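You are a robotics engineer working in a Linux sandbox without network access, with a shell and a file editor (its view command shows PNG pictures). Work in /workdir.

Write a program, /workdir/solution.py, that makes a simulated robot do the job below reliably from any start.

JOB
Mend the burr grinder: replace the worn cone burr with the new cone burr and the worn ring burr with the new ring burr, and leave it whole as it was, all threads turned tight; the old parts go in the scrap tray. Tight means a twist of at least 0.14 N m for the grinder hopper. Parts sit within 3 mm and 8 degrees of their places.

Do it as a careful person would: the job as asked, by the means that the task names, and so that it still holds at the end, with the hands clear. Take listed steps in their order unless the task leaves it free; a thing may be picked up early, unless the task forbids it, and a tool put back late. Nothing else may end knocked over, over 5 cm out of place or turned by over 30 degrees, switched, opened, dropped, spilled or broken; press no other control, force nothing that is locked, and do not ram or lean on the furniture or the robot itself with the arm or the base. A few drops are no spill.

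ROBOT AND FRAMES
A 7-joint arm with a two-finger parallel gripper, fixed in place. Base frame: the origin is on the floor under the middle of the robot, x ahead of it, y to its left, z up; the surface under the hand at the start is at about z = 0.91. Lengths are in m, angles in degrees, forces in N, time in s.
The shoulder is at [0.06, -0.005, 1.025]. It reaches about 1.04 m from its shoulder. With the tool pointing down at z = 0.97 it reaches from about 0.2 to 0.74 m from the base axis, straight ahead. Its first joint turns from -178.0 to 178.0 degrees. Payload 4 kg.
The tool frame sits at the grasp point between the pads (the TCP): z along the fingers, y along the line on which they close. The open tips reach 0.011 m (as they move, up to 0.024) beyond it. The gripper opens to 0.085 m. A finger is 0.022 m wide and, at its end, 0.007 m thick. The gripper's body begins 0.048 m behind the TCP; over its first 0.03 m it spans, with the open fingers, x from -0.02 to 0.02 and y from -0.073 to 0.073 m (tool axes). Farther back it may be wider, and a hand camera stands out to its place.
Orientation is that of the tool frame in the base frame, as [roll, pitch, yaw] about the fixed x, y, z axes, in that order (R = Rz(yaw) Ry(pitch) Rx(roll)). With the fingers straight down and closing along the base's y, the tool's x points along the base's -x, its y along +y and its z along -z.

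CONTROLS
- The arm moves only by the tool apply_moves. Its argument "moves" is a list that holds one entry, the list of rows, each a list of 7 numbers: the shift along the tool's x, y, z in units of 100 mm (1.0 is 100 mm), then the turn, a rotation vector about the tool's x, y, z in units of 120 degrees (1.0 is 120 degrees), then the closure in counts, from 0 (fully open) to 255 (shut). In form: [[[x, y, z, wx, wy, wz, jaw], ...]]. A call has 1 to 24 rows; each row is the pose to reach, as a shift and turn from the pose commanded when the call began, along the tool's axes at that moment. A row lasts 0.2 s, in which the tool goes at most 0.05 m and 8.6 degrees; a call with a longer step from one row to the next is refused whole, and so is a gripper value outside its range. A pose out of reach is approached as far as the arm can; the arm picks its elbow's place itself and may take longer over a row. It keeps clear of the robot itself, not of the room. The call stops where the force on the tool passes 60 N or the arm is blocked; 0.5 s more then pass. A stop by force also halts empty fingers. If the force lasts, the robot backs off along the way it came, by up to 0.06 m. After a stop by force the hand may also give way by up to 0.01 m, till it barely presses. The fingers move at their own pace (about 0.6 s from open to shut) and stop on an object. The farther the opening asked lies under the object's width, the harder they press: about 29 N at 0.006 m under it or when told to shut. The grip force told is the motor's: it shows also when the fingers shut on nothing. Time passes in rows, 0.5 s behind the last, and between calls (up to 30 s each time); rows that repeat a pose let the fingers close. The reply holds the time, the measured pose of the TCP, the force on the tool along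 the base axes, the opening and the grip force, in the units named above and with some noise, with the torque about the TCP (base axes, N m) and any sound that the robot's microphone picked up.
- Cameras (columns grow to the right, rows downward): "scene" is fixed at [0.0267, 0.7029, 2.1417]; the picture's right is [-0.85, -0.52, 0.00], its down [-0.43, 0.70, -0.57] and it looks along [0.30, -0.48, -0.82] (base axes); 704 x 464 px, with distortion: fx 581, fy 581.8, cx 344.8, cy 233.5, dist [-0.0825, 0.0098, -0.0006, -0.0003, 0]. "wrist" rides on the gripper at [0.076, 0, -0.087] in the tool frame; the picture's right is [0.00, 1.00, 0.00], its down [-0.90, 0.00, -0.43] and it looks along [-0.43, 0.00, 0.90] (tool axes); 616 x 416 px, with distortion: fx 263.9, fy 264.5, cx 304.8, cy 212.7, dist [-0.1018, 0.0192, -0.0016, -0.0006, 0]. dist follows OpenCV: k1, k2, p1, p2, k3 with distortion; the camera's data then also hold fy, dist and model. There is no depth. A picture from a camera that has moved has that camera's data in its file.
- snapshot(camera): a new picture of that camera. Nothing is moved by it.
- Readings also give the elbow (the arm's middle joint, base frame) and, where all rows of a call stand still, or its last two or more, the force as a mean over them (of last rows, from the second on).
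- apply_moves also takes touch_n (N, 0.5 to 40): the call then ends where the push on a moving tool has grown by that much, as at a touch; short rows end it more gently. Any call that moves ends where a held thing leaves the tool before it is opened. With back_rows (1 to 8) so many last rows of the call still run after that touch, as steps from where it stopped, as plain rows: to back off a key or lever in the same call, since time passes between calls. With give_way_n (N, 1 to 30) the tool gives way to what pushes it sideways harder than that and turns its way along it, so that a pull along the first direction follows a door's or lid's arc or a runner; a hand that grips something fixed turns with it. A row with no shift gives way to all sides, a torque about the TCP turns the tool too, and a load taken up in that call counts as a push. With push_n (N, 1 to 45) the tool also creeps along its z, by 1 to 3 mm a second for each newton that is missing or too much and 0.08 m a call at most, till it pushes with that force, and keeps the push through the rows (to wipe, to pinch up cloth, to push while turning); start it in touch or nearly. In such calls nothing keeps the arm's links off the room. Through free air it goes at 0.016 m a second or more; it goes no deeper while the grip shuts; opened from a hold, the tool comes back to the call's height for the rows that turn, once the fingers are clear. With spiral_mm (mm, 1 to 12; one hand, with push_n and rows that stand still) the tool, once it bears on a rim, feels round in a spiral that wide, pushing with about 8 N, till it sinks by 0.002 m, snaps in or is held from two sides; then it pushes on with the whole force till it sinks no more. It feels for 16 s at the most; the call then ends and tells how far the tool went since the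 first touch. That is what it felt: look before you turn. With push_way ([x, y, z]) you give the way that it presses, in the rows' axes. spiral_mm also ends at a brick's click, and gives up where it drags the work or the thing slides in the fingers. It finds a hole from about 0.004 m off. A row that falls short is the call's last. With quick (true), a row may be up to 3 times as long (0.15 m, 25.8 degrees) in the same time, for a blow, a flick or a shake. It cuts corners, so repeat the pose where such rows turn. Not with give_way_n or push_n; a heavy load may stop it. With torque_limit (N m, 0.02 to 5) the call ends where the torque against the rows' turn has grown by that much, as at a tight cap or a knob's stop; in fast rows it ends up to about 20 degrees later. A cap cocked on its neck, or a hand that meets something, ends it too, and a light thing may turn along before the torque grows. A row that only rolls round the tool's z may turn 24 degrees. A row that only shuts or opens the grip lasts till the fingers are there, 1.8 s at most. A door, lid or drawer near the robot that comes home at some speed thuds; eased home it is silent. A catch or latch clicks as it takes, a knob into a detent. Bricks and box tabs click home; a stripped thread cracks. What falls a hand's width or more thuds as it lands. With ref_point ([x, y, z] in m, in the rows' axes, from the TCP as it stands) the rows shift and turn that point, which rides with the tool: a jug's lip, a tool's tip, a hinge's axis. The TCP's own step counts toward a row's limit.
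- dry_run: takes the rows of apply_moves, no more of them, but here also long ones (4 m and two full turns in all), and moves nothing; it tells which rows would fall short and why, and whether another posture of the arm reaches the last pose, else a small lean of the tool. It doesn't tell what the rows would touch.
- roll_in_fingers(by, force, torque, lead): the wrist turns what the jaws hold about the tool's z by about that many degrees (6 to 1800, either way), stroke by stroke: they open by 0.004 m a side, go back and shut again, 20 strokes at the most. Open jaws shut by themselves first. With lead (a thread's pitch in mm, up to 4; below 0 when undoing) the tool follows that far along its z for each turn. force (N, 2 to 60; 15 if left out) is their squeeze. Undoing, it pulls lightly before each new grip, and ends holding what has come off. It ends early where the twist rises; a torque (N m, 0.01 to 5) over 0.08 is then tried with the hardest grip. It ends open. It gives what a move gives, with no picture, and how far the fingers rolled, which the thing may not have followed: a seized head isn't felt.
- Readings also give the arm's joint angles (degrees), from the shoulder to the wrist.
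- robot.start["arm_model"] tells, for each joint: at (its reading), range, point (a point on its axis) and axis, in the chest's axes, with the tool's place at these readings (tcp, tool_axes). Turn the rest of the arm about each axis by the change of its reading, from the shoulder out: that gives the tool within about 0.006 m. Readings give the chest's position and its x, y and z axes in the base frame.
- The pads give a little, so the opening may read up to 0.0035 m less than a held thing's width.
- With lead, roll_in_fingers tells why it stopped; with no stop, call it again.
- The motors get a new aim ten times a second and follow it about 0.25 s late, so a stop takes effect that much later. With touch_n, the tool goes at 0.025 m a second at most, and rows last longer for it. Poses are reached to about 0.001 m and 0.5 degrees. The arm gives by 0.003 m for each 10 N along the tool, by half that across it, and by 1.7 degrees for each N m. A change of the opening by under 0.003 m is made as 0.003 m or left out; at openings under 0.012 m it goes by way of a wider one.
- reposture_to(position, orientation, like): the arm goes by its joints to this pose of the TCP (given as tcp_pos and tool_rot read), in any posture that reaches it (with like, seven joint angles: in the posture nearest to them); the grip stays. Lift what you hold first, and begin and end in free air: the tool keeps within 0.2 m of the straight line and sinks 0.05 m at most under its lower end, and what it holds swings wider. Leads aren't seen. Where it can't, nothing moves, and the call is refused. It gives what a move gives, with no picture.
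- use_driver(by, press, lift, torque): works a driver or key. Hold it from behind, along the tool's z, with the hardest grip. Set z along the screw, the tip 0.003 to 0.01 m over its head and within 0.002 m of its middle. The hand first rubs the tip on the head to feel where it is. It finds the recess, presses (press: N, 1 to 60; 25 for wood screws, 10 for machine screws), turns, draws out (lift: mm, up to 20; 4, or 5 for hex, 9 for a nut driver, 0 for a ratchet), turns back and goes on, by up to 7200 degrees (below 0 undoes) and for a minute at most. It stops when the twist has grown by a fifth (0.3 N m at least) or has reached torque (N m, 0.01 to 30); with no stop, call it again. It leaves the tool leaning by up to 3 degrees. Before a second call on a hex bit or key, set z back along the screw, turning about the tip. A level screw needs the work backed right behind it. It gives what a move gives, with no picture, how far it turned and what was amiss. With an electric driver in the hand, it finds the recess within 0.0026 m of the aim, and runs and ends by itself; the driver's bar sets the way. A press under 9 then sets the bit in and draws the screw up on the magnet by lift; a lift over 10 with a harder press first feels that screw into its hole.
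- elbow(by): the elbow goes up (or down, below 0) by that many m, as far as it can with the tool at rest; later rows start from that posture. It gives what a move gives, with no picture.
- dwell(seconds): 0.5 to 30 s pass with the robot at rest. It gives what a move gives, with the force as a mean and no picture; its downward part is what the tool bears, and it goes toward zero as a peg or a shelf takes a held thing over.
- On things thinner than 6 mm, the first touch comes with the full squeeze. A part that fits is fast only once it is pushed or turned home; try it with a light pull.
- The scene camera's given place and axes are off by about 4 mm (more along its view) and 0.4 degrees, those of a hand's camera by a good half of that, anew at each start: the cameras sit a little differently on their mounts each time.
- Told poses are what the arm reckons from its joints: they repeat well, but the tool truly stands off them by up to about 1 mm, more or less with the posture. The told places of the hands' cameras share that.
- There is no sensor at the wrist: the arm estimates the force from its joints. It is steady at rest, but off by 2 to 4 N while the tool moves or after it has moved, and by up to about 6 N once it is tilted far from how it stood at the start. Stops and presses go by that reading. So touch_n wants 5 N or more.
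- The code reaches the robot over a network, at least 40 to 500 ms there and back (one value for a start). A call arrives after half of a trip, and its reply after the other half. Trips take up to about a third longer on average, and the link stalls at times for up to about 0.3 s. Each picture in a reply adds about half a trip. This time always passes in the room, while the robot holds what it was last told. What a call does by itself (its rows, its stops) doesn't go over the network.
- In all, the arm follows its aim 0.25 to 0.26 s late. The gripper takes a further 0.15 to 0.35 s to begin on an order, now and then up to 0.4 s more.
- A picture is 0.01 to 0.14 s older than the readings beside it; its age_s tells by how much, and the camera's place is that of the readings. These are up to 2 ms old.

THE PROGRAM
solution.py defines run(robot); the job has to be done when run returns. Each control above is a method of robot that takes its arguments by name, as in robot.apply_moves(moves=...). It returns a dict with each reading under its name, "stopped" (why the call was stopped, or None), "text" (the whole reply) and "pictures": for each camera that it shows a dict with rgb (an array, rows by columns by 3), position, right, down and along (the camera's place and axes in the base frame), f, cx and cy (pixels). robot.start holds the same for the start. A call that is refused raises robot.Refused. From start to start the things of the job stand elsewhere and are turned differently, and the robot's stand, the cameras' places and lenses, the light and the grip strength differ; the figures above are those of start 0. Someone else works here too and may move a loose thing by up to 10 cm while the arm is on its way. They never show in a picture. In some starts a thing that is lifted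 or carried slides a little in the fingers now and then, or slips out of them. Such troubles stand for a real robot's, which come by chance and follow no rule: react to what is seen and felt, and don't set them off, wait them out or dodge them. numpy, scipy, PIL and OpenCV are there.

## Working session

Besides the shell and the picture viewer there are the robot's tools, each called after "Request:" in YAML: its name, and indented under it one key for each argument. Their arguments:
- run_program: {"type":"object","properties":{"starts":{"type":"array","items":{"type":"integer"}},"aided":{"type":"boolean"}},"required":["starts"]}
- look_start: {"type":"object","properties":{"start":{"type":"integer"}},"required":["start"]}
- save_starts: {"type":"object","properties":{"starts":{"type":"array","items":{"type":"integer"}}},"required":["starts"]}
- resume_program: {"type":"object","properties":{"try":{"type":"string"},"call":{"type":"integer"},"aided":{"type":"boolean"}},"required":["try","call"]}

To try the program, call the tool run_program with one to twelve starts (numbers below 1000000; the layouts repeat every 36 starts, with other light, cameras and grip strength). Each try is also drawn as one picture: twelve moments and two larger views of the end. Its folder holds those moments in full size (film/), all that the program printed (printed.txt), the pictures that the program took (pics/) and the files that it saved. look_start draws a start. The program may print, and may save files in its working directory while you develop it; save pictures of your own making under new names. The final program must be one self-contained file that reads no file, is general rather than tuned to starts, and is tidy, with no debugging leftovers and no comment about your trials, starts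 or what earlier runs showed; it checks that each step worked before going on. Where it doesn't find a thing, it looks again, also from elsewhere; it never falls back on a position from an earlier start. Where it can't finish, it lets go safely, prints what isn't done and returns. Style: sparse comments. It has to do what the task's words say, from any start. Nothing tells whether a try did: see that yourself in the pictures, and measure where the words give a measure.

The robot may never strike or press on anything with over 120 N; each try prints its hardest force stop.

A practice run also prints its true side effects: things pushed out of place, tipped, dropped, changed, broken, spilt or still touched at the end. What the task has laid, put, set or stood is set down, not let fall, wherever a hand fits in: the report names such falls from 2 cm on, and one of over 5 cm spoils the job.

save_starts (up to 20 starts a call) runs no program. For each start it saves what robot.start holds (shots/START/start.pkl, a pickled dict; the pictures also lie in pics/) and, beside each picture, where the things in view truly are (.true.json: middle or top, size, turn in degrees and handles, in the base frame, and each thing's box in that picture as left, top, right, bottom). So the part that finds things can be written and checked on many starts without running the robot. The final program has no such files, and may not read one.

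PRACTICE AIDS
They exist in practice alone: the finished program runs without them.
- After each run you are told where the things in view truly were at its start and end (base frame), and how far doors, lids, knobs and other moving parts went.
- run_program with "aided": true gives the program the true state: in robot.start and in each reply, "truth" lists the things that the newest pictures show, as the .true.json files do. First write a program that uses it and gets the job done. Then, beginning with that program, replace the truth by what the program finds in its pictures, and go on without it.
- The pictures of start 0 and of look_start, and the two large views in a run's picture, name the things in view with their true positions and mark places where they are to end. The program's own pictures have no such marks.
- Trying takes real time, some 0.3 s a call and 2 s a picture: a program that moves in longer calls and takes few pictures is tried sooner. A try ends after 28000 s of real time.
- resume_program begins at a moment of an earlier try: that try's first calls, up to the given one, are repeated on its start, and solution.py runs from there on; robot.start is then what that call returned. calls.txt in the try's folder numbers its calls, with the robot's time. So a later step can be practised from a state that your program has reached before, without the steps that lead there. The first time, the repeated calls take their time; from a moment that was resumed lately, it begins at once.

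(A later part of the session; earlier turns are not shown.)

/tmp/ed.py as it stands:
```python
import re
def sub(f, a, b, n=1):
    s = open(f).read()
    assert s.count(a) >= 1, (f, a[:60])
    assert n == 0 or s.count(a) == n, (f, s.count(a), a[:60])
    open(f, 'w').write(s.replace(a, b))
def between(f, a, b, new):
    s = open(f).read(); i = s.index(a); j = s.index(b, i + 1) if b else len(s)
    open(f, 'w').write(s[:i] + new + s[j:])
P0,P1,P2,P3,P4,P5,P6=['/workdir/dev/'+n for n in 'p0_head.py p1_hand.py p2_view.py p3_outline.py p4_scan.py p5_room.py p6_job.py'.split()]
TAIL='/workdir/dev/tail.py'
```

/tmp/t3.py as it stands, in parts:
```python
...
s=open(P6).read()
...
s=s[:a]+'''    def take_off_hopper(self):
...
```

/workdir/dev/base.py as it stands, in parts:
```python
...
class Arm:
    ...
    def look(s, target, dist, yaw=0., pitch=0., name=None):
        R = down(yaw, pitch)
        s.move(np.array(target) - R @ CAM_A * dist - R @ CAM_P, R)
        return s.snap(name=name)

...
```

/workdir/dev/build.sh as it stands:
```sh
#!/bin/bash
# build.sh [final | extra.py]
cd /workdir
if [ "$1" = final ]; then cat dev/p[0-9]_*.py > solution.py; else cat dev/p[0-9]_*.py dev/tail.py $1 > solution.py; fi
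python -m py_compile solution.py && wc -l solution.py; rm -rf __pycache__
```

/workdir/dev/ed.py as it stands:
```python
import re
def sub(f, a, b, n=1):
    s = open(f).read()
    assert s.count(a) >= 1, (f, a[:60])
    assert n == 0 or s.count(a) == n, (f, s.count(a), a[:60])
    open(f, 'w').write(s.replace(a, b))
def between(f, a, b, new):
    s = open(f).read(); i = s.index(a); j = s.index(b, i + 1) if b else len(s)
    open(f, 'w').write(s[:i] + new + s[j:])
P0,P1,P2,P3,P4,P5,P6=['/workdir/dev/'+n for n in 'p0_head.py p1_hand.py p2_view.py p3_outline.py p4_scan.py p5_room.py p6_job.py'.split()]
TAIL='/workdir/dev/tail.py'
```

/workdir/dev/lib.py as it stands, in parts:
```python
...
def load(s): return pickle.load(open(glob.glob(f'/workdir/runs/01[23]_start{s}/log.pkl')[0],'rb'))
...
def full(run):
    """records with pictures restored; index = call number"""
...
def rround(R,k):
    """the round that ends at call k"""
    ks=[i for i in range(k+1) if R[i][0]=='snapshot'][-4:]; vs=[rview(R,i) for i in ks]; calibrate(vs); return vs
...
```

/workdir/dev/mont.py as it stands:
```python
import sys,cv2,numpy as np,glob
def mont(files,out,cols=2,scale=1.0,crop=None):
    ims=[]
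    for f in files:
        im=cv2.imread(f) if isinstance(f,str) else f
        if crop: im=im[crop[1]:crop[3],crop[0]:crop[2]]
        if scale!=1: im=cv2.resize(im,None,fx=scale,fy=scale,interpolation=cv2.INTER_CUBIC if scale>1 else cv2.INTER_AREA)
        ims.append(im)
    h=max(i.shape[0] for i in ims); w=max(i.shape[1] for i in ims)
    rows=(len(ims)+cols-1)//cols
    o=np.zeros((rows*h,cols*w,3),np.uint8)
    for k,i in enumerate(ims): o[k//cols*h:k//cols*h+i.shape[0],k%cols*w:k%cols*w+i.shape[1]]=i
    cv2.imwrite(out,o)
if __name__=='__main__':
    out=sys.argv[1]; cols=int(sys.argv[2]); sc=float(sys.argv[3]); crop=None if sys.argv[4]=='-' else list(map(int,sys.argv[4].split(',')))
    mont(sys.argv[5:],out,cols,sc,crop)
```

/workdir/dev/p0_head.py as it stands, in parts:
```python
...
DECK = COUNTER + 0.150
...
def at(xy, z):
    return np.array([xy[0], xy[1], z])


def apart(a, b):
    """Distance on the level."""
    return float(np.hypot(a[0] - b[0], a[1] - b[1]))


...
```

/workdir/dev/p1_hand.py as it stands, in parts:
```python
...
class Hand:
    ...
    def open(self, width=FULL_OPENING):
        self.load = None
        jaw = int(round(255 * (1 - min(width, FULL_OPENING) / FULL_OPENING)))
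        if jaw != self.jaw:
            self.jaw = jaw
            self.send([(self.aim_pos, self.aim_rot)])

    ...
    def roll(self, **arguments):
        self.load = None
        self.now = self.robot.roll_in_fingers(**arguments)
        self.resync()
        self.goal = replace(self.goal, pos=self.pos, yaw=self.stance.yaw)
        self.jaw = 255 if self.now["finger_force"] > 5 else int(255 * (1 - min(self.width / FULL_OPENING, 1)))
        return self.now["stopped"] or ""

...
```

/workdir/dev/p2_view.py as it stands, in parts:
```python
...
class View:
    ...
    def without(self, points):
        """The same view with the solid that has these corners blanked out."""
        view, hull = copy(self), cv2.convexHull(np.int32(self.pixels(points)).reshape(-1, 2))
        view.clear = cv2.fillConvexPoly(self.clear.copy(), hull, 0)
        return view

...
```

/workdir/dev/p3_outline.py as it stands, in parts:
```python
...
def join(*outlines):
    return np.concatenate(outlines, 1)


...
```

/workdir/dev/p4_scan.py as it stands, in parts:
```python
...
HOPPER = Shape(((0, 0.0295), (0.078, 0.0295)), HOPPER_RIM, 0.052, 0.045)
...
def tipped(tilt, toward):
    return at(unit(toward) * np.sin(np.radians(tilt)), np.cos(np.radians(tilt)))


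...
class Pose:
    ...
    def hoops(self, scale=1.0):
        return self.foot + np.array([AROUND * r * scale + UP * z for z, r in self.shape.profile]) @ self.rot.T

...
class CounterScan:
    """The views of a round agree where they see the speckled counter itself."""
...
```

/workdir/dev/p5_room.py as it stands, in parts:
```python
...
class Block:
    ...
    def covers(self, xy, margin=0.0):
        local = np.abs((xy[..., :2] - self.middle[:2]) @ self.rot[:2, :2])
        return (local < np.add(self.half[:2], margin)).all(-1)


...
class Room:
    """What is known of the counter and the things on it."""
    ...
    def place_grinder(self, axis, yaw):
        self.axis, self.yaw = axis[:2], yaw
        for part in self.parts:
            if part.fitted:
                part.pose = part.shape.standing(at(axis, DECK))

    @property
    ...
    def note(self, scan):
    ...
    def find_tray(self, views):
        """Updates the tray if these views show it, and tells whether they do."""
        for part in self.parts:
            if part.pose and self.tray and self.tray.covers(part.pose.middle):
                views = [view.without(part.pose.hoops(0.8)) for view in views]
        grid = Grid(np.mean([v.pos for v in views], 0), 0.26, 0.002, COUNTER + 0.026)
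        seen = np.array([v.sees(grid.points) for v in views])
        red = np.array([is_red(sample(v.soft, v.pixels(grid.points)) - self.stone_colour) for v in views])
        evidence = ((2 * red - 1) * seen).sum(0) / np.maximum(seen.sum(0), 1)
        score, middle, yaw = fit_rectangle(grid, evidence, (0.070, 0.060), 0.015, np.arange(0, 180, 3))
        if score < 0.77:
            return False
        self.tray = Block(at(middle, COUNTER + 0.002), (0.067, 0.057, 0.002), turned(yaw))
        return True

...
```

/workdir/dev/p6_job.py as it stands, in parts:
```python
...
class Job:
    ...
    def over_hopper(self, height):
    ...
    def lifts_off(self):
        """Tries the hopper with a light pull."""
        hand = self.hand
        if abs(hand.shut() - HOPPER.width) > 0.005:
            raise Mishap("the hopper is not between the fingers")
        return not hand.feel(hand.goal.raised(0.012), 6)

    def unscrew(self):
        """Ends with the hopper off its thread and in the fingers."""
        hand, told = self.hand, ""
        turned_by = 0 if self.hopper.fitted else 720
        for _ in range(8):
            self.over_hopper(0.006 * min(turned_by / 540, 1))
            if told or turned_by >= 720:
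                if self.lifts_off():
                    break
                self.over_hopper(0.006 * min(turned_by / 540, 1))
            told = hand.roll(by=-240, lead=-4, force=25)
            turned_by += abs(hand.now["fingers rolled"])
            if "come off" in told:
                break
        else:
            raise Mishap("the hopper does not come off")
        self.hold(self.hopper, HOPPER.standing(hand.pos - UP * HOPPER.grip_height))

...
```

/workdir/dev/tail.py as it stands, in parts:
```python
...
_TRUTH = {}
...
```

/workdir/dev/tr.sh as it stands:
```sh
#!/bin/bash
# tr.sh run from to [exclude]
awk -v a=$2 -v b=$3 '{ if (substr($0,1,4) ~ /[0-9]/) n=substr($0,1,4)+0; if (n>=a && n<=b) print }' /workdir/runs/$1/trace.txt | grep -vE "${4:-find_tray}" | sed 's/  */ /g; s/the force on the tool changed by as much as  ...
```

```bash
cd /workdir && export OMP_NUM_THREADS=1 OPENBLAS_NUM_THREADS=1 && cat > /tmp/t4.py <<'E'
exec(open('/workdir/dev/lib.py').read())
R=full('044_start105')
fr=fit_rectangle
def fit_rectangle(*a):
    r=fr(*a); print('   score %.2f err %s yaw %s'%(r[0],(r[1]-[0.528,-0.171])*1000,r[2])); return r
for k in (17,43):
    vs=rround(R,k); room=Room([]); room.place_grinder(at((0.5,0),DECK),0.0); room.note(CounterScan(vs,room))
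    pose=Pose(HOPPER,np.array([.528,-.2112,.9435]),tipped(88,0))
    for sc in (0.01,0.8,1.0,1.1):
        print(k,sc); room.find_tray([v.without(pose.hoops(sc)) for v in vs]); room.tray=None
cv2.imwrite('/workdir/v/t105.png',np.vstack([np.hstack([v.rgb[:,:,::-1] for v in vs[:2]]),np.hstack([v.rgb[:,:,::-1] for v in vs[2:]])]))
E
python /tmp/t4.py
```

```text
17 0.01
   score 0.64 err [-1.68  0.55] yaw 93
17 0.8
   score 0.78 err [-1.68  0.55] yaw 93
17 1.0
   score 0.80 err [-1.68  0.55] yaw 93
17 1.1
   score 0.77 err [-1.68  0.55] yaw 93
43 0.01
   score 0.61 err [0.07 0.75] yaw 93
43 0.8
   score 0.74 err [0.07 0.75] yaw 93
43 1.0
   score 0.77 err [0.07 0.75] yaw 93
43 1.1
   score 0.76 err [0.07 0.75] yaw 93[ WARN:0@4.719] global loadsave.cpp:1063 imwrite_ Unsupported depth image for selected encoder is fallbacked to CV_8U.
```

View /workdir/v/t105.png

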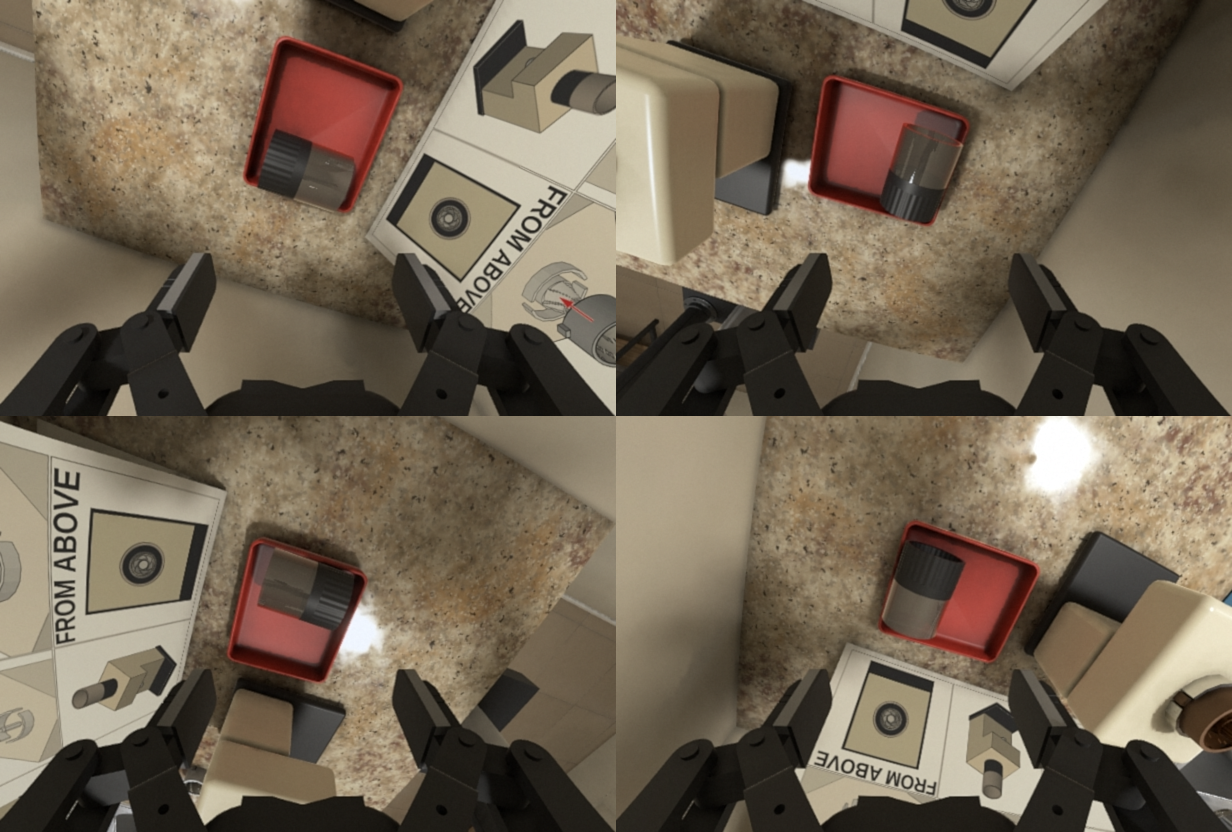

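```bash
cd /workdir && cat > /tmp/t5.py <<'E'
exec(open('/tmp/ed.py').read())
sub(P5,'''        for part in self.parts:
            if part.pose and self.tray and self.tray.covers(part.pose.middle):
                views = [view.without(part.pose.hoops(0.8)) for view in views]
''','')
sub(P5,'''        if score < 0.77:
''','''        under_hopper = any(p.shape is HOPPER and apart(p.pose.middle, middle) < 0.05 for p in self.parts if p.pose)
        if score < (0.55 if under_hopper else 0.77):
''')
E
python /tmp/t5.py && dev/build.sh && awk 'length>120' dev/p?_*.py | wc -l
```

```text
1995 solution.py
0
```

Request:
run_program:
  starts: [300,301,302,303,304,305,306,307,308,309,310,311]
  aided: true

```text
start 300: the program ran to its end; ended at 573 s after 235 calls; force stops 0; side effects: none; picture: runs/045_start300/film.png
truly, at the start (base frame, m): new cone burr middle [0.564, 0.108, 0.936], turned -70.0 degrees; new ring burr middle [0.603, 0.23, 0.923], turned -33.0 degrees; grinder hopper middle [0.55, -0.05, 1.099], turned -90.0 degrees; scrap tray top [0.46, -0.224, 0.914], turned -79.0 degrees; burr grinder middle [0.538, -0.05, 0.994], turned -90.0 degrees; spares pad middle [0.527, 0.147, 0.912], turned -114.0 degrees; grinder leaflet middle [0.772, -0.035, 1.043], turned -94.0 degrees; scrap tray middle [0.46, -0.224, 0.924], turned -79.0 degrees
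truly, at the end (base frame, m): new cone burr middle [0.55, -0.05, 1.082], turned -30.0 degrees; new ring burr middle [0.55, -0.05, 1.073], turned -91.0 degrees; grinder hopper middle [0.55, -0.05, 1.099], turned -153.0 degrees; worn cone burr middle [0.467, -0.255, 0.936], turned 28.0 degrees; worn ring burr middle [0.455, -0.194, 0.927], turned -165.0 degrees; scrap tray top [0.46, -0.224, 0.914], turned -79.0 degrees; burr grinder middle [0.538, -0.05, 0.994], turned -90.0 degrees; grinder leaflet middle [0.772, -0.035, 1.043], turned -94.0 degrees; scrap tray middle [0.46, -0.224, 0.924], turned -79.0 degrees; spares pad middle [0.527, 0.147, 0.912], turned -114.0 degrees
truly, parts that move: tap spout turns from 0 (shut) to 60 (open) degrees: 0 at the start, 0 to 0 on the way, 0 at the end; tap lever turns from 0 (shut) to 40 (open) degrees: 0 at the start, 0 to 0 on the way, 0 at the end
The grinder is mended.
235 calls

start 301: the program ran to its end; ended at 535 s after 236 calls; force stops 0; side effects: none; picture: runs/045_start301/film.png
truly, at the start (base frame, m): new cone burr middle [0.547, 0.219, 0.932], turned 137.0 degrees; new ring burr middle [0.355, 0.198, 0.927], turned 56.0 degrees; grinder hopper middle [0.5, 0.0, 1.099], turned -90.0 degrees; scrap tray top [0.481, -0.239, 0.914], turned -114.0 degrees; burr grinder middle [0.488, 0.0, 0.994], turned -90.0 degrees; spares pad middle [0.368, 0.196, 0.912], turned -75.0 degrees; grinder leaflet middle [0.693, 0.016, 1.043], turned -94.0 degrees; scrap tray middle [0.481, -0.239, 0.924], turned -114.0 degrees
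truly, at the end (base frame, m): new cone burr middle [0.5, 0.0, 1.082], turned -149.0 degrees; new ring burr middle [0.5, 0.0, 1.073], turned 89.0 degrees; grinder hopper middle [0.5, 0.0, 1.099], turned -146.0 degrees; worn cone burr middle [0.469, -0.267, 0.936], turned -27.0 degrees; worn ring burr middle [0.494, -0.211, 0.927], turned -16.0 degrees; scrap tray top [0.481, -0.239, 0.914], turned -114.0 degrees; burr grinder middle [0.488, 0.0, 0.994], turned -90.0 degrees; grinder leaflet middle [0.693, 0.016, 1.043], turned -94.0 degrees; scrap tray middle [0.481, -0.239, 0.924], turned -114.0 degrees; spares pad middle [0.369, 0.196, 0.912], turned -75.0 degrees
truly, parts that move: tap spout turns from 0 (shut) to 60 (open) degrees: 0 at the start, 0 to 0 on the way, 0 at the end; tap lever turns from 0 (shut) to 40 (open) degrees: 0 at the start, 0 to 0 on the way, 0 at the end
The grinder is mended.
236 calls

start 302: the program ran to its end; ended at 517 s after 239 calls; force stops 0; side effects: none; picture: runs/045_start302/film.png
truly, at the start (base frame, m): new cone burr middle [0.515, 0.241, 0.932], turned -74.0 degrees; new ring burr middle [0.575, 0.329, 0.923], turned -76.0 degrees; grinder hopper middle [0.45, 0.1, 1.099], turned -90.0 degrees; scrap tray top [0.467, -0.113, 0.914], turned -112.0 degrees; scrap tray middle [0.467, -0.113, 0.924], turned -112.0 degrees; burr grinder middle [0.438, 0.1, 0.994], turned -90.0 degrees; grinder leaflet middle [0.683, 0.046, 1.043], turned -90.0 degrees
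truly, at the end (base frame, m): new cone burr middle [0.45, 0.1, 1.082], turned -30.0 degrees; new ring burr middle [0.45, 0.1, 1.073], turned -91.0 degrees; grinder hopper middle [0.45, 0.1, 1.099], turned -153.0 degrees; worn cone burr middle [0.478, -0.084, 0.936], turned 148.0 degrees; worn ring burr middle [0.456, -0.142, 0.927], turned 140.0 degrees; scrap tray top [0.467, -0.113, 0.914], turned -112.0 degrees; burr grinder middle [0.438, 0.1, 0.994], turned -90.0 degrees; grinder leaflet middle [0.683, 0.046, 1.043], turned -90.0 degrees; scrap tray middle [0.467, -0.113, 0.924], turned -112.0 degrees; spares pad middle [0.38, 0.3, 0.912], turned -90.0 degrees
truly, parts that move: tap lever turns from 0 (shut) to 40 (open) degrees: 0 at the start, 0 to 0 on the way, 0 at the end
The grinder is mended.
239 calls

start 303: the program ran to its end; ended at 677 s after 251 calls; force stops 0; side effects: none; picture: runs/045_start303/film.png
truly, at the start (base frame, m): new cone burr middle [0.297, 0.366, 0.932], turned -167.0 degrees; new ring burr middle [0.222, 0.275, 0.923], turned 50.0 degrees; grinder hopper middle [0.424, 0.354, 1.099], turned -45.0 degrees; scrap tray top [0.455, 0.151, 0.914], turned -36.0 degrees; scrap tray middle [0.455, 0.151, 0.924], turned -36.0 degrees; burr grinder middle [0.415, 0.345, 0.994], turned -45.0 degrees; grinder leaflet middle [0.552, 0.504, 1.043], turned -42.0 degrees
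truly, at the end (base frame, m): new cone burr middle [0.425, 0.352, 1.082], turned 18.0 degrees; new ring burr middle [0.425, 0.353, 1.073], turned 137.0 degrees; grinder hopper middle [0.425, 0.352, 1.099], turned 70.0 degrees; worn cone burr middle [0.431, 0.169, 0.936], turned 63.0 degrees; worn ring burr middle [0.482, 0.132, 0.927], turned 56.0 degrees; scrap tray top [0.455, 0.151, 0.914], turned -36.0 degrees; burr grinder middle [0.417, 0.343, 0.994], turned -42.0 degrees; grinder leaflet middle [0.552, 0.504, 1.043], turned -42.0 degrees; scrap tray middle [0.455, 0.151, 0.924], turned -36.0 degrees; spares pad middle [0.233, 0.445, 0.912], turned -45.0 degrees
The grinder is mended.
251 calls !! MOVED burr grinder [0.415, 0.345, 0.994] -45.0 -> [0.417, 0.343, 0.994] -42.0

start 304: the program ran to its end; ended at 663 s after 293 calls; force stops 0; side effects: none; picture: runs/045_start304/film.png
truly, at the start (base frame, m): new cone burr middle [0.324, 0.22, 0.935], turned -105.0 degrees; new ring burr middle [0.444, 0.29, 0.926], turned 31.0 degrees; grinder hopper middle [0.45, 0.1, 1.099], turned -90.0 degrees; scrap tray top [0.394, -0.107, 0.914], turned -95.0 degrees; grinder leaflet middle [0.635, -0.004, 1.043], turned -89.0 degrees; scrap tray middle [0.394, -0.107, 0.924], turned -95.0 degrees; burr grinder middle [0.438, 0.1, 0.994], turned -90.0 degrees; spares pad middle [0.407, 0.234, 0.912], turned -89.0 degrees
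truly, at the end (base frame, m): new cone burr middle [0.45, 0.1, 1.082], turned 30.0 degrees; new ring burr middle [0.45, 0.1, 1.073], turned 89.0 degrees; grinder hopper middle [0.45, 0.1, 1.099], turned -145.0 degrees; worn cone burr middle [0.399, -0.076, 0.936], turned 168.0 degrees; worn ring burr middle [0.392, -0.138, 0.927], turned 158.0 degrees; scrap tray top [0.394, -0.107, 0.914], turned -95.0 degrees; burr grinder middle [0.438, 0.1, 0.994], turned -90.0 degrees; grinder leaflet middle [0.635, -0.004, 1.043], turned -89.0 degrees; spares pad middle [0.407, 0.234, 0.912], turned -89.0 degrees; scrap tray middle [0.394, -0.107, 0.924], turned -95.0 degrees
truly, parts that move: tap lever turns from 0 (shut) to 40 (open) degrees: 0 at the start, 0 to 0 on the way, 0 at the end; tap spout turns from 0 (shut) to 60 (open) degrees: 0 at the start, 0 to 0 on the way, 0 at the end
The grinder is mended.
293 calls !! Mishap in take: the new cone burr is no longer where it was seen

start 305: the program ran to its end; ended at 493 s after 229 calls; force stops 0; side effects: none; picture: runs/045_start305/film.png
truly, at the start (base frame, m): new cone burr middle [0.581, 0.135, 0.932], turned 61.0 degrees; new ring burr middle [0.335, 0.116, 0.923], turned -157.0 degrees; grinder hopper middle [0.5, 0.0, 1.099], turned -90.0 degrees; scrap tray top [0.435, -0.18, 0.914], turned -97.0 degrees; burr grinder middle [0.488, 0.0, 0.994], turned -90.0 degrees; scrap tray middle [0.435, -0.18, 0.924], turned -97.0 degrees; spares pad middle [0.43, 0.2, 0.912], turned -90.0 degrees; grinder leaflet middle [0.727, -0.125, 1.043], turned -92.0 degrees
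truly, at the end (base frame, m): new cone burr middle [0.5, 0.0, 1.082], turned 90.0 degrees; new ring burr middle [0.5, 0.0, 1.073], turned -90.0 degrees; grinder hopper middle [0.5, 0.0, 1.099], turned -152.0 degrees; worn cone burr middle [0.438, -0.15, 0.936], turned 177.0 degrees; worn ring burr middle [0.432, -0.212, 0.927], turned 160.0 degrees; scrap tray top [0.435, -0.18, 0.914], turned -97.0 degrees; burr grinder middle [0.487, 0.0, 0.994], turned -90.0 degrees; grinder leaflet middle [0.727, -0.125, 1.043], turned -92.0 degrees; scrap tray middle [0.435, -0.18, 0.924], turned -97.0 degrees; spares pad middle [0.43, 0.2, 0.912], turned -90.0 degrees
The grinder is mended.
229 calls

start 306: the program ran to its end; ended at 650 s after 258 calls; force stops 0; side effects: none; picture: runs/045_start306/film.png
truly, at the start (base frame, m): new cone burr middle [0.259, 0.163, 0.932], turned 61.0 degrees; new ring burr middle [0.468, 0.338, 0.923], turned 98.0 degrees; grinder hopper middle [0.45, 0.05, 1.099], turned -90.0 degrees; scrap tray top [0.4, -0.127, 0.914], turned -70.0 degrees; scrap tray middle [0.4, -0.127, 0.924], turned -70.0 degrees; burr grinder middle [0.438, 0.05, 0.994], turned -90.0 degrees; grinder leaflet middle [0.657, 0.085, 1.043], turned -83.0 degrees
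truly, at the end (base frame, m): new cone burr middle [0.45, 0.05, 1.082], turned 150.0 degrees; new ring burr middle [0.45, 0.05, 1.073], turned 90.0 degrees; grinder hopper middle [0.45, 0.05, 1.099], turned -152.0 degrees; worn cone burr middle [0.414, -0.156, 0.936], turned 16.0 degrees; worn ring burr middle [0.391, -0.098, 0.927], turned -177.0 degrees; scrap tray top [0.4, -0.127, 0.914], turned -70.0 degrees; burr grinder middle [0.437, 0.05, 0.994], turned -90.0 degrees; grinder leaflet middle [0.657, 0.085, 1.043], turned -83.0 degrees; scrap tray middle [0.4, -0.127, 0.924], turned -70.0 degrees; spares pad middle [0.38, 0.25, 0.912], turned -90.0 degrees
truly, parts that move: tap lever turns from 0 (shut) to 40 (open) degrees: 0 at the start, 0 to 0 on the way, 0 at the end; tap spout turns from 0 (shut) to 60 (open) degrees: 0 at the start, 0 to 0 on the way, 0 at the end
The grinder is mended.
258 calls !! Mishap in take: the new cone burr is no longer where it was seen

start 307: the program ran to its end; ended at 615 s after 269 calls; force stops 0; side effects: none; picture: runs/045_start307/film.png
truly, at the start (base frame, m): new cone burr middle [0.252, 0.14, 0.934], turned -60.0 degrees; new ring burr middle [0.356, 0.223, 0.923], turned 98.0 degrees; grinder hopper middle [0.45, 0.0, 1.099], turned -90.0 degrees; worn cone burr middle [0.45, 0.0, 1.082], turned -90.0 degrees; worn ring burr middle [0.45, 0.0, 1.073], turned -90.0 degrees; scrap tray top [0.436, -0.206, 0.914], turned -79.0 degrees; burr grinder middle [0.438, 0.0, 0.994], turned -90.0 degrees; grinder leaflet middle [0.64, -0.102, 1.043], turned -92.0 degrees; spares pad middle [0.337, 0.13, 0.912], turned -93.0 degrees; scrap tray middle [0.436, -0.206, 0.924],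 turned -79.0 degrees
truly, at the end (base frame, m): new cone burr middle [0.45, 0.0, 1.082], turned -150.0 degrees; new ring burr middle [0.45, 0.0, 1.073], turned 89.0 degrees; grinder hopper middle [0.45, 0.0, 1.099], turned -144.0 degrees; worn cone burr middle [0.441, -0.237, 0.936], turned 18.0 degrees; worn ring burr middle [0.428, -0.176, 0.927], turned -180.0 degrees; scrap tray top [0.436, -0.206, 0.914], turned -79.0 degrees; burr grinder middle [0.438, 0.0, 0.994], turned -90.0 degrees; grinder leaflet middle [0.64, -0.102, 1.043], turned -92.0 degrees; spares pad middle [0.337, 0.13, 0.912], turned -93.0 degrees; scrap tray middle [0.436, -0.206, 0.924], turned -79.0 degrees
truly, parts that move: tap lever turns from 0 (shut) to 40 (open) degrees: 0 at the start, 0 to 0 on the way, 0 at the end
The grinder is mended.
269 calls !! Mishap in take: the new cone burr is no longer where it was seen

start 308: the program ran to its end; ended at 626 s after 272 calls; force stops 0; side effects: none; picture: runs/045_start308/film.png
truly, at the start (base frame, m): new cone burr middle [0.436, 0.086, 0.932], turned -148.0 degrees; new ring burr middle [0.47, 0.232, 0.927], turned 49.0 degrees; grinder hopper middle [0.6, 0.1, 1.099], turned -90.0 degrees; scrap tray top [0.486, -0.071, 0.914], turned -121.0 degrees; burr grinder middle [0.588, 0.1, 0.994], turned -90.0 degrees; scrap tray middle [0.486, -0.071, 0.924], turned -121.0 degrees; spares pad middle [0.497, 0.276, 0.912], turned -78.0 degrees; grinder leaflet middle [0.814, 0.119, 1.043], turned -88.0 degrees
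truly, at the end (base frame, m): new cone burr middle [0.6, 0.1, 1.082], turned -29.0 degrees; new ring burr middle [0.6, 0.1, 1.073], turned 89.0 degrees; grinder hopper middle [0.6, 0.1, 1.099], turned -147.0 degrees; worn cone burr middle [0.502, -0.044, 0.936], turned 134.0 degrees; worn ring burr middle [0.472, -0.097, 0.927], turned 147.0 degrees; scrap tray top [0.486, -0.071, 0.914], turned -121.0 degrees; burr grinder middle [0.587, 0.1, 0.994], turned -90.0 degrees; grinder leaflet middle [0.814, 0.119, 1.043], turned -88.0 degrees; scrap tray middle [0.486, -0.071, 0.924], turned -121.0 degrees; spares pad middle [0.497, 0.276, 0.912], turned -78.0 degrees
The grinder is mended.
272 calls !! Mishap in take: the new cone burr is no longer where it was seen

start 309: the program ran to its end; ended at 623 s after 274 calls; force stops 0; side effects: none; picture: runs/045_start309/film.png
truly, at the start (base frame, m): new cone burr middle [0.346, 0.242, 0.935], turned -20.0 degrees; new ring burr middle [0.381, 0.075, 0.923], turned 101.0 degrees; grinder hopper middle [0.5, -0.05, 1.099], turned -90.0 degrees; worn cone burr middle [0.5, -0.05, 1.082], turned -90.0 degrees; worn ring burr middle [0.5, -0.05, 1.073], turned -90.0 degrees; scrap tray top [0.472, -0.245, 0.914], turned -81.0 degrees; burr grinder middle [0.488, -0.05, 0.994], turned -90.0 degrees; spares pad middle [0.411, 0.181, 0.912], turned -98.0 degrees; scrap tray middle [0.472, -0.245, 0.924], turned -81.0 degrees; grinder leaflet middle [0.707, -0.148, 1.043], turned -83.0 degrees
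truly, at the end (base frame, m): new cone burr middle [0.5, -0.05, 1.082], turned -30.0 degrees; new ring burr middle [0.5, -0.05, 1.073], turned 90.0 degrees; grinder hopper middle [0.5, -0.05, 1.099], turned -153.0 degrees; worn cone burr middle [0.467, -0.215, 0.936], turned -166.0 degrees; worn ring burr middle [0.477, -0.277, 0.927], turned 27.0 degrees; scrap tray top [0.472, -0.245, 0.914], turned -81.0 degrees; burr grinder middle [0.488, -0.05, 0.994], turned -90.0 degrees; grinder leaflet middle [0.707, -0.148, 1.043], turned -83.0 degrees; scrap tray middle [0.472, -0.245, 0.924], turned -81.0 degrees; spares pad middle [0.411, 0.181, 0.912], turned -98.0 degrees
truly, parts that move: tap lever turns from 0 (shut) to 40 (open) degrees: 0 at the start, 0 to 0 on the way, 0 at the end; tap spout turns from 0 (shut) to 60 (open) degrees: 0 at the start, 0 to 0 on the way, 0 at the end
The grinder is mended.
274 calls !! Mishap in cross: a part slipped out of the fingers

start 310: the program ran to its end; ended at 962 s after 385 calls; force stops 0; side effects: none; picture: runs/045_start310/film.png
truly, at the start (base frame, m): new cone burr middle [0.325, 0.154, 0.932], turned -102.0 degrees; new ring burr middle [0.275, 0.342, 0.923], turned -25.0 degrees; grinder hopper middle [0.45, 0.1, 1.099], turned -90.0 degrees; scrap tray top [0.356, -0.089, 0.914], turned -62.0 degrees; burr grinder middle [0.438, 0.1, 0.994], turned -90.0 degrees; scrap tray middle [0.356, -0.089, 0.924], turned -62.0 degrees; grinder leaflet middle [0.641, 0.131, 1.043], turned -93.0 degrees
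truly, at the end (base frame, m): new cone burr middle [0.45, 0.1, 1.082], turned -30.0 degrees; new ring burr middle [0.45, 0.1, 1.073], turned -92.0 degrees; grinder hopper middle [0.45, 0.1, 1.099], turned -68.0 degrees; worn cone burr middle [0.37, -0.114, 0.936], turned 20.0 degrees; worn ring burr middle [0.342, -0.058, 0.927], turned -173.0 degrees; scrap tray top [0.356, -0.089, 0.914], turned -62.0 degrees; burr grinder middle [0.438, 0.1, 0.994], turned -90.0 degrees; grinder leaflet middle [0.641, 0.131, 1.043], turned -93.0 degrees; scrap tray middle [0.356, -0.089, 0.924], turned -62.0 degrees; spares pad middle [0.38, 0.3, 0.912], turned -90.0 degrees
The grinder is mended.
385 calls !! Mishap in cross: a part slipped out of the fingers|!! Mishap in cross: a part slipped out of the fingers|!! Mishap in cross: a part slipped out of the fingers

start 311: the program ran to its end; ended at 541 s after 246 calls; force stops 0; side effects: none; picture: runs/045_start311/film.png
truly, at the start (base frame, m): new cone burr middle [0.34, 0.057, 0.932], turned 151.0 degrees; new ring burr middle [0.359, 0.189, 0.927], turned -121.0 degrees; grinder hopper middle [0.45, -0.05, 1.099], turned -90.0 degrees; scrap tray top [0.427, -0.249, 0.914], turned -88.0 degrees; burr grinder middle [0.438, -0.05, 0.994], turned -90.0 degrees; spares pad middle [0.37, 0.189, 0.912], turned -80.0 degrees; scrap tray middle [0.427, -0.249, 0.924], turned -88.0 degrees; grinder leaflet middle [0.655, -0.152, 1.043], turned -96.0 degrees
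truly, at the end (base frame, m): new cone burr middle [0.45, -0.05, 1.082], turned -150.0 degrees; new ring burr middle [0.45, -0.05, 1.073], turned -90.0 degrees; grinder hopper middle [0.45, -0.05, 1.099], turned -146.0 degrees; worn cone burr middle [0.426, -0.218, 0.936], turned -171.0 degrees; worn ring burr middle [0.428, -0.28, 0.927], turned 23.0 degrees; scrap tray top [0.427, -0.249, 0.914], turned -88.0 degrees; burr grinder middle [0.437, -0.05, 0.994], turned -90.0 degrees; grinder leaflet middle [0.655, -0.152, 1.043], turned -96.0 degrees; scrap tray middle [0.427, -0.249, 0.924], turned -88.0 degrees; spares pad middle [0.37, 0.189, 0.912], turned -80.0 degrees
The grinder is mended.
246 calls
```

```bash
cd /workdir && dev/tr.sh 045_start303 28 80 "cross|find_tray" 200; dev/tr.sh 045_start303 225 260 "cross|find_tray" 200; python - <<'E'
import pickle
R=pickle.load(open('/workdir/runs/045_start303/rec.pkl','rb'))
for i,(n,kw,r) in enumerate(R):
    if n=='roll_in_fingers': print(i,kw,r['text'][:520].replace('\n',' | '),'\n')
E
grep -n roll runs/041_start107/calls.txt | tr '\n' ';'
```

```text
 34 87.4 survey: at G[-90.0, 189.9] z1170 
 new ring burr [222.0, 277.3, 923.0] tilt 0>0 sc 1.82 steady err [0.0, 2.3, 0.0] true tilt 0 yaw 50.0
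 new cone burr [294.4, 366.4, 932.0] tilt 0>0 sc 0.96 steady err [-2.6, 0.4, 0.0] true tilt 0 yaw -167.0
 34 87.4 look_around: edge G[93.9, 1.8] half 314 vs true centre [-103.3, -7.5] yaw err -2
 34 87.4 take_off_hopper
 34 87.4 unscrew
 42 134.8 . roll_in_fingers {'by': -240, 'lead': -4, 'force': 25} [424.6, 353.7, 1115.5] -240.0
 45 165.5 . roll_in_fingers {'by': -240, 'lead': -4, 'force': 25} [424.3, 353.6, 1117.6] -240.0
 51 211.7 !! MOVED burr grinder [0.415, 0.345, 0.994] -45.0 -> [0.417, 0.343, 0.994] -42.0
 51 211.7 . roll_in_fingers {'by': -240, 'lead': -4, 'force': 25} it turns too hard, or the strokes slip, at about 1.71 N m [425.7, 352.0, 1122.5] -185.0
 58 221.9 . {'touch_n': 6} row 3:  [424.9, 352.3, 1118.6] 
 58 221.9 lifts_off: False
 64 238.2 . roll_in_fingers {'by': -240, 'lead': -4, 'force': 25} it has come off its thread and is still held [425.9, 352.8, 1124.4] -180.0
 64 238.2 set_aside
 70 253.9 . {'touch_n': 6} row 10: the force on the tool changed by as much as was asked; t [534.3, 270.0, 961.8] 
 70 253.9 lower: True G[16.1, -136.9] z961.8 twist 140  w58.1 miss -0.2
 72 257.0 set_aside: G[16.1, -136.9] z1016.9 twist 140  w74.5
 72 257.0 put_in_tray worn ring burr
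 225 583.0 take: G[16.3, -136.2] z962.0 twist 150 tilt [0, 0] w59.2 lean 0.0 load [-0.2, 0.0, 52.0]
 233 596.4 . {'touch_n': 5} row 10: the force on the tool changed by as much as was asked; t [426.7, 353.5, 1118.2] 
 234 596.4 onto_seat: G[1.3, -0.2] z1118.2 twist 180  w59.2 h 6.2 true: off [-0.4, -0.3] h 6.0 tilt 0 yaw -113.0
 235 617.6 . roll_in_fingers {'by': 240, 'lead': 4, 'torque': 0.3, 'force': 25} [425.6, 352.5, 1115.7] 240.0
 241 646.4 . roll_in_fingers {'by': 240, 'lead': 4, 'torque': 0.3, 'force': 25} [425.5, 352.7, 1109.9] 240.0
 245 667.0 . roll_in_fingers {'by': 240, 'lead': 4, 'torque': 0.3, 'force': 25} the twist at the wrist rose to the torque asked for [425.3, 352.8, 1110.8] 41.0
 249 674.6 . {'touch_n': 6} row 8:  [425.7, 352.9, 1159.7] 
 251 675.9 feel_for: -0.0 hopper [425.6, 352.6, 1099.0] tilt 0>0 sc 0.00 steady err [0.6, 0.6, -0.0] true tilt 0 yaw 70.0
42 {'by': -240, 'lead': -4, 'force': 25} clock: 134.8 | tcp_pos: [0.4246, 0.3537, 1.1155] | tool_rot: [-180.0, 0.3, 104.4] | contact_force: [0.1, -0.3, 0.0] | mean force: [0.14, -0.42, -0.23] | ft_torque: [-0.04, 0.07, -0.01] | grip_width: 0.0731 | finger_force: 0.2 | joint angles: [27.7, 31.2, -34.0, 56.3, 17.2, 97.0, 48.8] | elbow: [0.254, 0.0939, 1.3862] | chest position: [0.0, 0.0001, 1.0248] | chest axes: [[1.0, 0.0, 0.0], [0.0, 1.0, 0.0], [0.0, 0.0, 1.0]] | fingers rolled: -240.0 | strokes: 3 

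45 {'by': -240, 'lead': -4, 'force': 25} clock: 165.5 | tcp_pos: [0.4243, 0.3536, 1.1176] | tool_rot: [-180.0, 0.2, 103.9] | contact_force: [-0.3, -0.6, -0.2] | mean force: [-0.33, -0.58, -0.28] | ft_torque: [0.02, 0.06, -0.05] | grip_width: 0.0728 | finger_force: 0.1 | joint angles: [29.5, 30.5, -29.9, 56.1, 14.9, 96.8, 49.9] | elbow: [0.247, 0.098, 1.389] | chest position: [0.0, 0.0001, 1.0248] | chest axes: [[1.0, 0.0, 0.0], [0.0, 1.0, 0.0], [0.0, 0.0, 1.0]] | fingers rolled: -240.0 | strokes: 3 

51 {'by': -240, 'lead': -4, 'force': 25} clock: 211.7 | tcp_pos: [0.4257, 0.352, 1.1225] | tool_rot: [179.7, 0.0, 54.0] | contact_force: [-0.5, -0.7, 1.1] | mean force: [-0.02, -0.33, 0.72] | ft_torque: [-0.03, -0.02, -0.12] | grip_width: 0.0728 | finger_force: 0.0 | joint angles: [35.5, 28.6, -16.7, 55.7, 8.3, 96.6, 4.6] | elbow: [0.2261, 0.112, 1.3951] | chest position: [0.0, 0.0001, 1.0248] | chest axes: [[1.0, 0.0, 0.0], [0.0, 1.0, 0.0], [0.0, 0.0, 1.0]] | fingers rolled: -185.0 | strokes: 5 | stopped: it turns too hard, or the strokes slip, at about 1.71 N m 

64 {'by': -240, 'lead': -4, 'force': 25} clock: 238.2 | tcp_pos: [0.4259, 0.3528, 1.1244] | tool_rot: [179.8, 0.3, -136.0] | contact_force: [-0.2, -0.4, -0.8] | ft_torque: [0.04, 0.12, -0.2] | grip_width: 0.0581 | finger_force: 38.9 | joint angles: [20.5, 35.2, -52.8, 54.6, 27.8, 100.6, 162.0] | elbow: [0.2859, 0.0758, 1.3719] | chest position: [0.0, 0.0001, 1.0248] | chest axes: [[1.0, 0.0, 0.0], [0.0, 1.0, 0.0], [0.0, 0.0, 1.0]] | fingers rolled: -180.0 | strokes: 2 | stopped: it has come off its thread and is still held 

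235 {'by': 240, 'lead': 4, 'torque': 0.3, 'force': 25} clock: 617.6 | tcp_pos: [0.4256, 0.3525, 1.1157] | tool_rot: [-179.9, 0.1, -16.0] | contact_force: [-0.5, -1.4, 0.9] | mean force: [-0.43, -1.23, 0.62] | ft_torque: [0.22, 0.05, -0.18] | grip_width: 0.0731 | finger_force: 0.1 | joint angles: [48.1, 27.5, 8.4, 57.7, -4.0, 95.1, -57.0] | elbow: [0.1939, 0.142, 1.398] | chest position: [0.0, 0.0001, 1.0248] | chest axes: [[1.0, 0.0, 0.0], [0.0, 1.0, 0.0], [0.0, 0.0, 1.0]] | fingers rolled: 240.0 | strokes: 3 

241 {'by': 240, 'lead': 4, 'torque': 0.3, 'force': 25} clock: 646.4 | tcp_pos: [0.4255, 0.3527, 1.1099] | tool_rot: [-179.9, 0.1, -16.3] | contact_force: [0.5, -1.6, 0.1] | mean force: [0.42, -1.62, 0.01] | ft_torque: [0.12, 0.19, -0.09] | grip_width: 0.0741 | finger_force: 0.1 | joint angles: [46.5, 27.3, 5.2, 58.9, -2.5, 93.8, -58.4] | elbow: [0.197, 0.1373, 1.3979] | chest position: [0.0, 0.0001, 1.0248] | chest axes: [[1.0, 0.0, 0.0], [0.0, 1.0, 0.0], [0.0, 0.0, 1.0]] | fingers rolled: 240.0 | strokes: 3 

245 {'by': 240, 'lead': 4, 'torque': 0.3, 'force': 25} clock: 667.0 | tcp_pos: [0.4253, 0.3528, 1.1108] | tool_rot: [-180.0, -0.1, 44.9] | contact_force: [-0.3, -0.7, 0.4] | mean force: [-0.58, -1.14, 0.06] | ft_torque: [0.07, -0.05, -0.16] | grip_width: 0.0731 | finger_force: 0.1 | joint angles: [39.5, 27.8, -8.2, 58.4, 3.8, 94.0, -1.6] | elbow: [0.214, 0.1201, 1.3971] | chest position: [0.0, 0.0001, 1.0248] | chest axes: [[1.0, 0.0, 0.0], [0.0, 1.0, 0.0], [0.0, 0.0, 1.0]] | fingers rolled: 41.0 | strokes: 2 | stopped: the twist at the wrist rose to the torque asked for 

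40:40 120.5 s roll_in_fingers;43:43 150.9 s roll_in_fingers;46:46 195.7 s roll_in_fingers;59:59 223.7 s roll_in_fingers;69:69 258.8 s roll_in_fingers;82:82 283.1 s roll_in_fingers;498:498 1163.9 s roll_in_fingers;504:504 1191.9 s roll_in_fingers;508:508 1212.0 s roll_in_fingers;
```

```bash
cd /workdir && python - <<'E'
import glob,re,collections
for f in sorted(glob.glob('runs/0[234]*/trace.txt')):
    L=[l for l in open(f) if 'roll_in_fingers' in l and "'by': -" in l]
    if not L: continue
    out=[]
    for l in L:
        m=re.search(r'\} (.*)\[([-\d., ]+)\] ([-\d.]+)',l)
        z=float(m[2].split(',')[2]); t=m[1].strip()
        out.append('%s%s@%.0f'%(m[3].split('.')[0],'OFF' if 'come off' in t else 'HARD' if 'too hard' in t else ('['+t[:30]+']' if t else ''),z-1112))
    print(f.split('/')[1].replace('start',''),' '.join(out[2:]),end=' | ')
E
```

```text
021_15 -180OFF@11 | 021_9 -160OFF@11 | 022_12 -190OFF@12 | 022_13 -200OFF@11 | 022_16 -160OFF@12 | 022_17 -160OFF@12 | 022_18 -160OFF@12 | 022_19 -160OFF@12 | 022_20 -170OFF@12 | 022_21 -160OFF@11 | 022_22 -160OFF@11 | 022_24 -200OFF@12 | 022_26 -170OFF@11 | 024_25 -160OFF@12 | 024_27 -212HARD@9 -160OFF@14 | 024_29 -210OFF@13 | 024_30 -160OFF@12 | 024_31 -160OFF@11 | 024_33 -200OFF@12 | 024_34 -200OFF@12 | 024_35 -170OFF@12 | 025_1 -160OFF@11 | 025_10 -180OFF@12 | 025_14 -160OFF@11 | 025_27 -160OFF@12 | 025_29 -210OFF@12 | 025_3 -180OFF@11 | 025_30 -160OFF@12 | 025_33 -200OFF@12 | 025_5 -170OFF@11 | 025_7 -210OFF@12 | 026_37 -160OFF@12 | 026_39 -170OFF@12 | 026_41 -170OFF@12 | 026_43 -160OFF@12 -160OFF@12 | 026_46 -180OFF@12 | 026_63 -160OFF@12 | 026_65 -160OFF@12 | 026_66 -160OFF@12 | 026_67 -210OFF@13 | 026_69 -200OFF@13 | 026_70 -170OFF@12 | 026_71 -240OFF@13 | 028_72 -200OFF@12 | 028_74 -160OFF@12 | 028_76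 -160OFF@12 | 028_78 -180OFF@11 | 028_80 -160OFF@11 | 028_83 -200OFF@13 | 028_85 -200OFF@12 -200OFF@13 | 028_87 -240@8 -180OFF@12 | 030_88 -210OFF@13 | 030_89 -200OFF@12 | 030_90 -160OFF@12 -160OFF@12 | 030_91 -160OFF@11 -160OFF@12 -160OFF@14 | 030_92 -170OFF@12 | 030_93 -200OFF@12 -200OFF@12 | 030_94 -160OFF@11 | 030_95 -160OFF@11 -160OFF@12 | 031_216 -200OFF@13 | 031_217 -160OFF@12 | 031_218 -210OFF@12 | 031_219 -180OFF@12 | 031_220 -160OFF@12 | 031_221 -170OFF@12 | 031_222 -180OFF@12 | 031_223 -160OFF@11 | 031_224 -160OFF@12 | 031_225 -200OFF@13 | 031_226 -170OFF@13 | 031_227 -200OFF@13 | 040_228 -170OFF@11 | 040_231 -180OFF@11 | 040_234 -210OFF@12 | 040_237 -200OFF@12 | 040_240 -200OFF@12 | 040_243 -160OFF@11 | 040_246 -160OFF@12 | 040_249 -200OFF@13 | 042_101 -160OFF@11 | 042_105 -200OFF@12 | 042_107 -160OFF@12 | 045_300 -170OFF@12 | 045_301 -200OFF@12 | 045_302 -160OFF@11 | 045_303 -185HARD@10 -180OFF@12 | 045_304 -160OFF@12 | 045_305 -200OFF@12 | 045_306 -160OFF@12 | 045_307 -160OFF@12 | 045_308 -170OFF@12 | 045_309 -200OFF@13 | 045_310 -160OFF@11 | 045_311 -160OFF@12 | 
```

```bash
cd /workdir && cat > /tmp/x3.py <<'E'
def experiment(robot):
    job = Job(robot); hand = job.hand
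    job.room.place_grinder(at(hand.pos, DECK), 45.0)
    turned_by, told = 480, ""
    for k in range(5):
        if k:
            job.over_hopper(0.006 * min(turned_by / 540, 1))
        if told or turned_by >= 720:
            if job.lifts_off():
                print('lifts off'); break
            job.over_hopper(0.006 * min(turned_by / 540, 1))
        told = hand.roll(by=-240, lead=-4, force=25, torque=0.5)
        turned_by += abs(hand.now["fingers rolled"])
        print(k, told, hand.now["fingers rolled"], hand.now.get("strokes"), hand.pos)
        hand.look(); print({n: (t['centre'], t['yaw'], t['tilt']) for n, t in _TRUTH.items() if n in ('burr grinder', 'grinder hopper')})
        if "come off" in told:
            break
E
dev/build.sh /tmp/x3.py
```

```text
2012 solution.py
```

Request:
resume_program:
  try: "045_start303"
  call: 50
  aided: true

```text
start 303: the program ran to its end; ended at 184 s after 2 calls; force stops 0; side effects: grinder hopper is still touched; picture: runs/046_start303/film.png
truly, at the start (base frame, m): new cone burr middle [0.297, 0.366, 0.932], turned -167.0 degrees; new ring burr middle [0.222, 0.275, 0.923], turned 50.0 degrees; grinder hopper middle [0.424, 0.354, 1.099], turned -45.0 degrees; scrap tray top [0.455, 0.151, 0.914], turned -36.0 degrees; scrap tray middle [0.455, 0.151, 0.924], turned -36.0 degrees; burr grinder middle [0.415, 0.345, 0.994], turned -45.0 degrees; grinder leaflet middle [0.552, 0.504, 1.043], turned -42.0 degrees
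truly, at the end (base frame, m): new cone burr middle [0.297, 0.366, 0.932], turned -167.0 degrees; new ring burr middle [0.222, 0.275, 0.923], turned 50.0 degrees; grinder hopper middle [0.424, 0.353, 1.11], turned -105.0 degrees; scrap tray top [0.455, 0.151, 0.914], turned -36.0 degrees; burr grinder middle [0.415, 0.345, 0.994], turned -45.0 degrees; grinder leaflet middle [0.552, 0.504, 1.043], turned -42.0 degrees; scrap tray middle [0.455, 0.151, 0.924], turned -36.0 degrees; spares pad middle [0.233, 0.445, 0.912], turned -45.0 degrees
0 it has come off its thread and is still held -180.0 2 [0.4246 0.3537 1.1233]
{'grinder hopper': ([0.424, 0.353, 1.11], -105.0, 1), 'burr grinder': ([0.415, 0.345, 0.994], -45.0, 0)}
2 calls
```

```bash
cd /workdir && sed -i 's/, torque=0.5)/)/' /tmp/x3.py && dev/build.sh /tmp/x3.py
```

```text
2012 solution.py
```

Request:
resume_program:
  try: "045_start303"
  call: 50
  aided: true

```text
start 303: the program ran to its end; ended at 233 s after 10 calls; force stops 0; side effects: grinder hopper is still touched; picture: runs/047_start303/film.png
truly, at the start (base frame, m): new cone burr middle [0.297, 0.366, 0.932], turned -167.0 degrees; new ring burr middle [0.222, 0.275, 0.923], turned 50.0 degrees; grinder hopper middle [0.424, 0.354, 1.099], turned -45.0 degrees; scrap tray top [0.455, 0.151, 0.914], turned -36.0 degrees; scrap tray middle [0.455, 0.151, 0.924], turned -36.0 degrees; burr grinder middle [0.415, 0.345, 0.994], turned -45.0 degrees; grinder leaflet middle [0.552, 0.504, 1.043], turned -42.0 degrees
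truly, at the end (base frame, m): new cone burr middle [0.297, 0.366, 0.932], turned -167.0 degrees; new ring burr middle [0.222, 0.275, 0.923], turned 50.0 degrees; grinder hopper middle [0.426, 0.353, 1.112], turned 77.0 degrees; scrap tray top [0.455, 0.151, 0.914], turned -36.0 degrees; burr grinder middle [0.417, 0.343, 0.994], turned -42.0 degrees; grinder leaflet middle [0.552, 0.504, 1.043], turned -42.0 degrees; scrap tray middle [0.455, 0.151, 0.924], turned -36.0 degrees; spares pad middle [0.233, 0.445, 0.912], turned -45.0 degrees
0 it turns too hard, or the strokes slip, at about 1.71 N m -185.0 5 [0.4258 0.3522 1.1227]
{'grinder hopper': ([0.426, 0.352, 1.105], -103.0, 0), 'burr grinder': ([0.417, 0.343, 0.994], -42.0, 0)}
1 it has come off its thread and is still held -180.0 2 [0.4264 0.3534 1.1249]
{'grinder hopper': ([0.426, 0.353, 1.112], 77.0, 0), 'burr grinder': ([0.417, 0.343, 0.994], -42.0, 0)}
10 calls !! MOVED burr grinder [0.415, 0.345, 0.994] -45.0 -> [0.417, 0.343, 0.994] -42.0
```

```bash
cd /workdir && cat > /tmp/t6.py <<'E'
exec(open('/tmp/ed.py').read())
sub(P6,'told = hand.roll(by=-240, lead=-4, force=25)','told = hand.roll(by=-240, lead=-4, force=25, torque=1.2 if told else 0.5)')
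E
python /tmp/t6.py && dev/build.sh
```

```text
1995 solution.py
```

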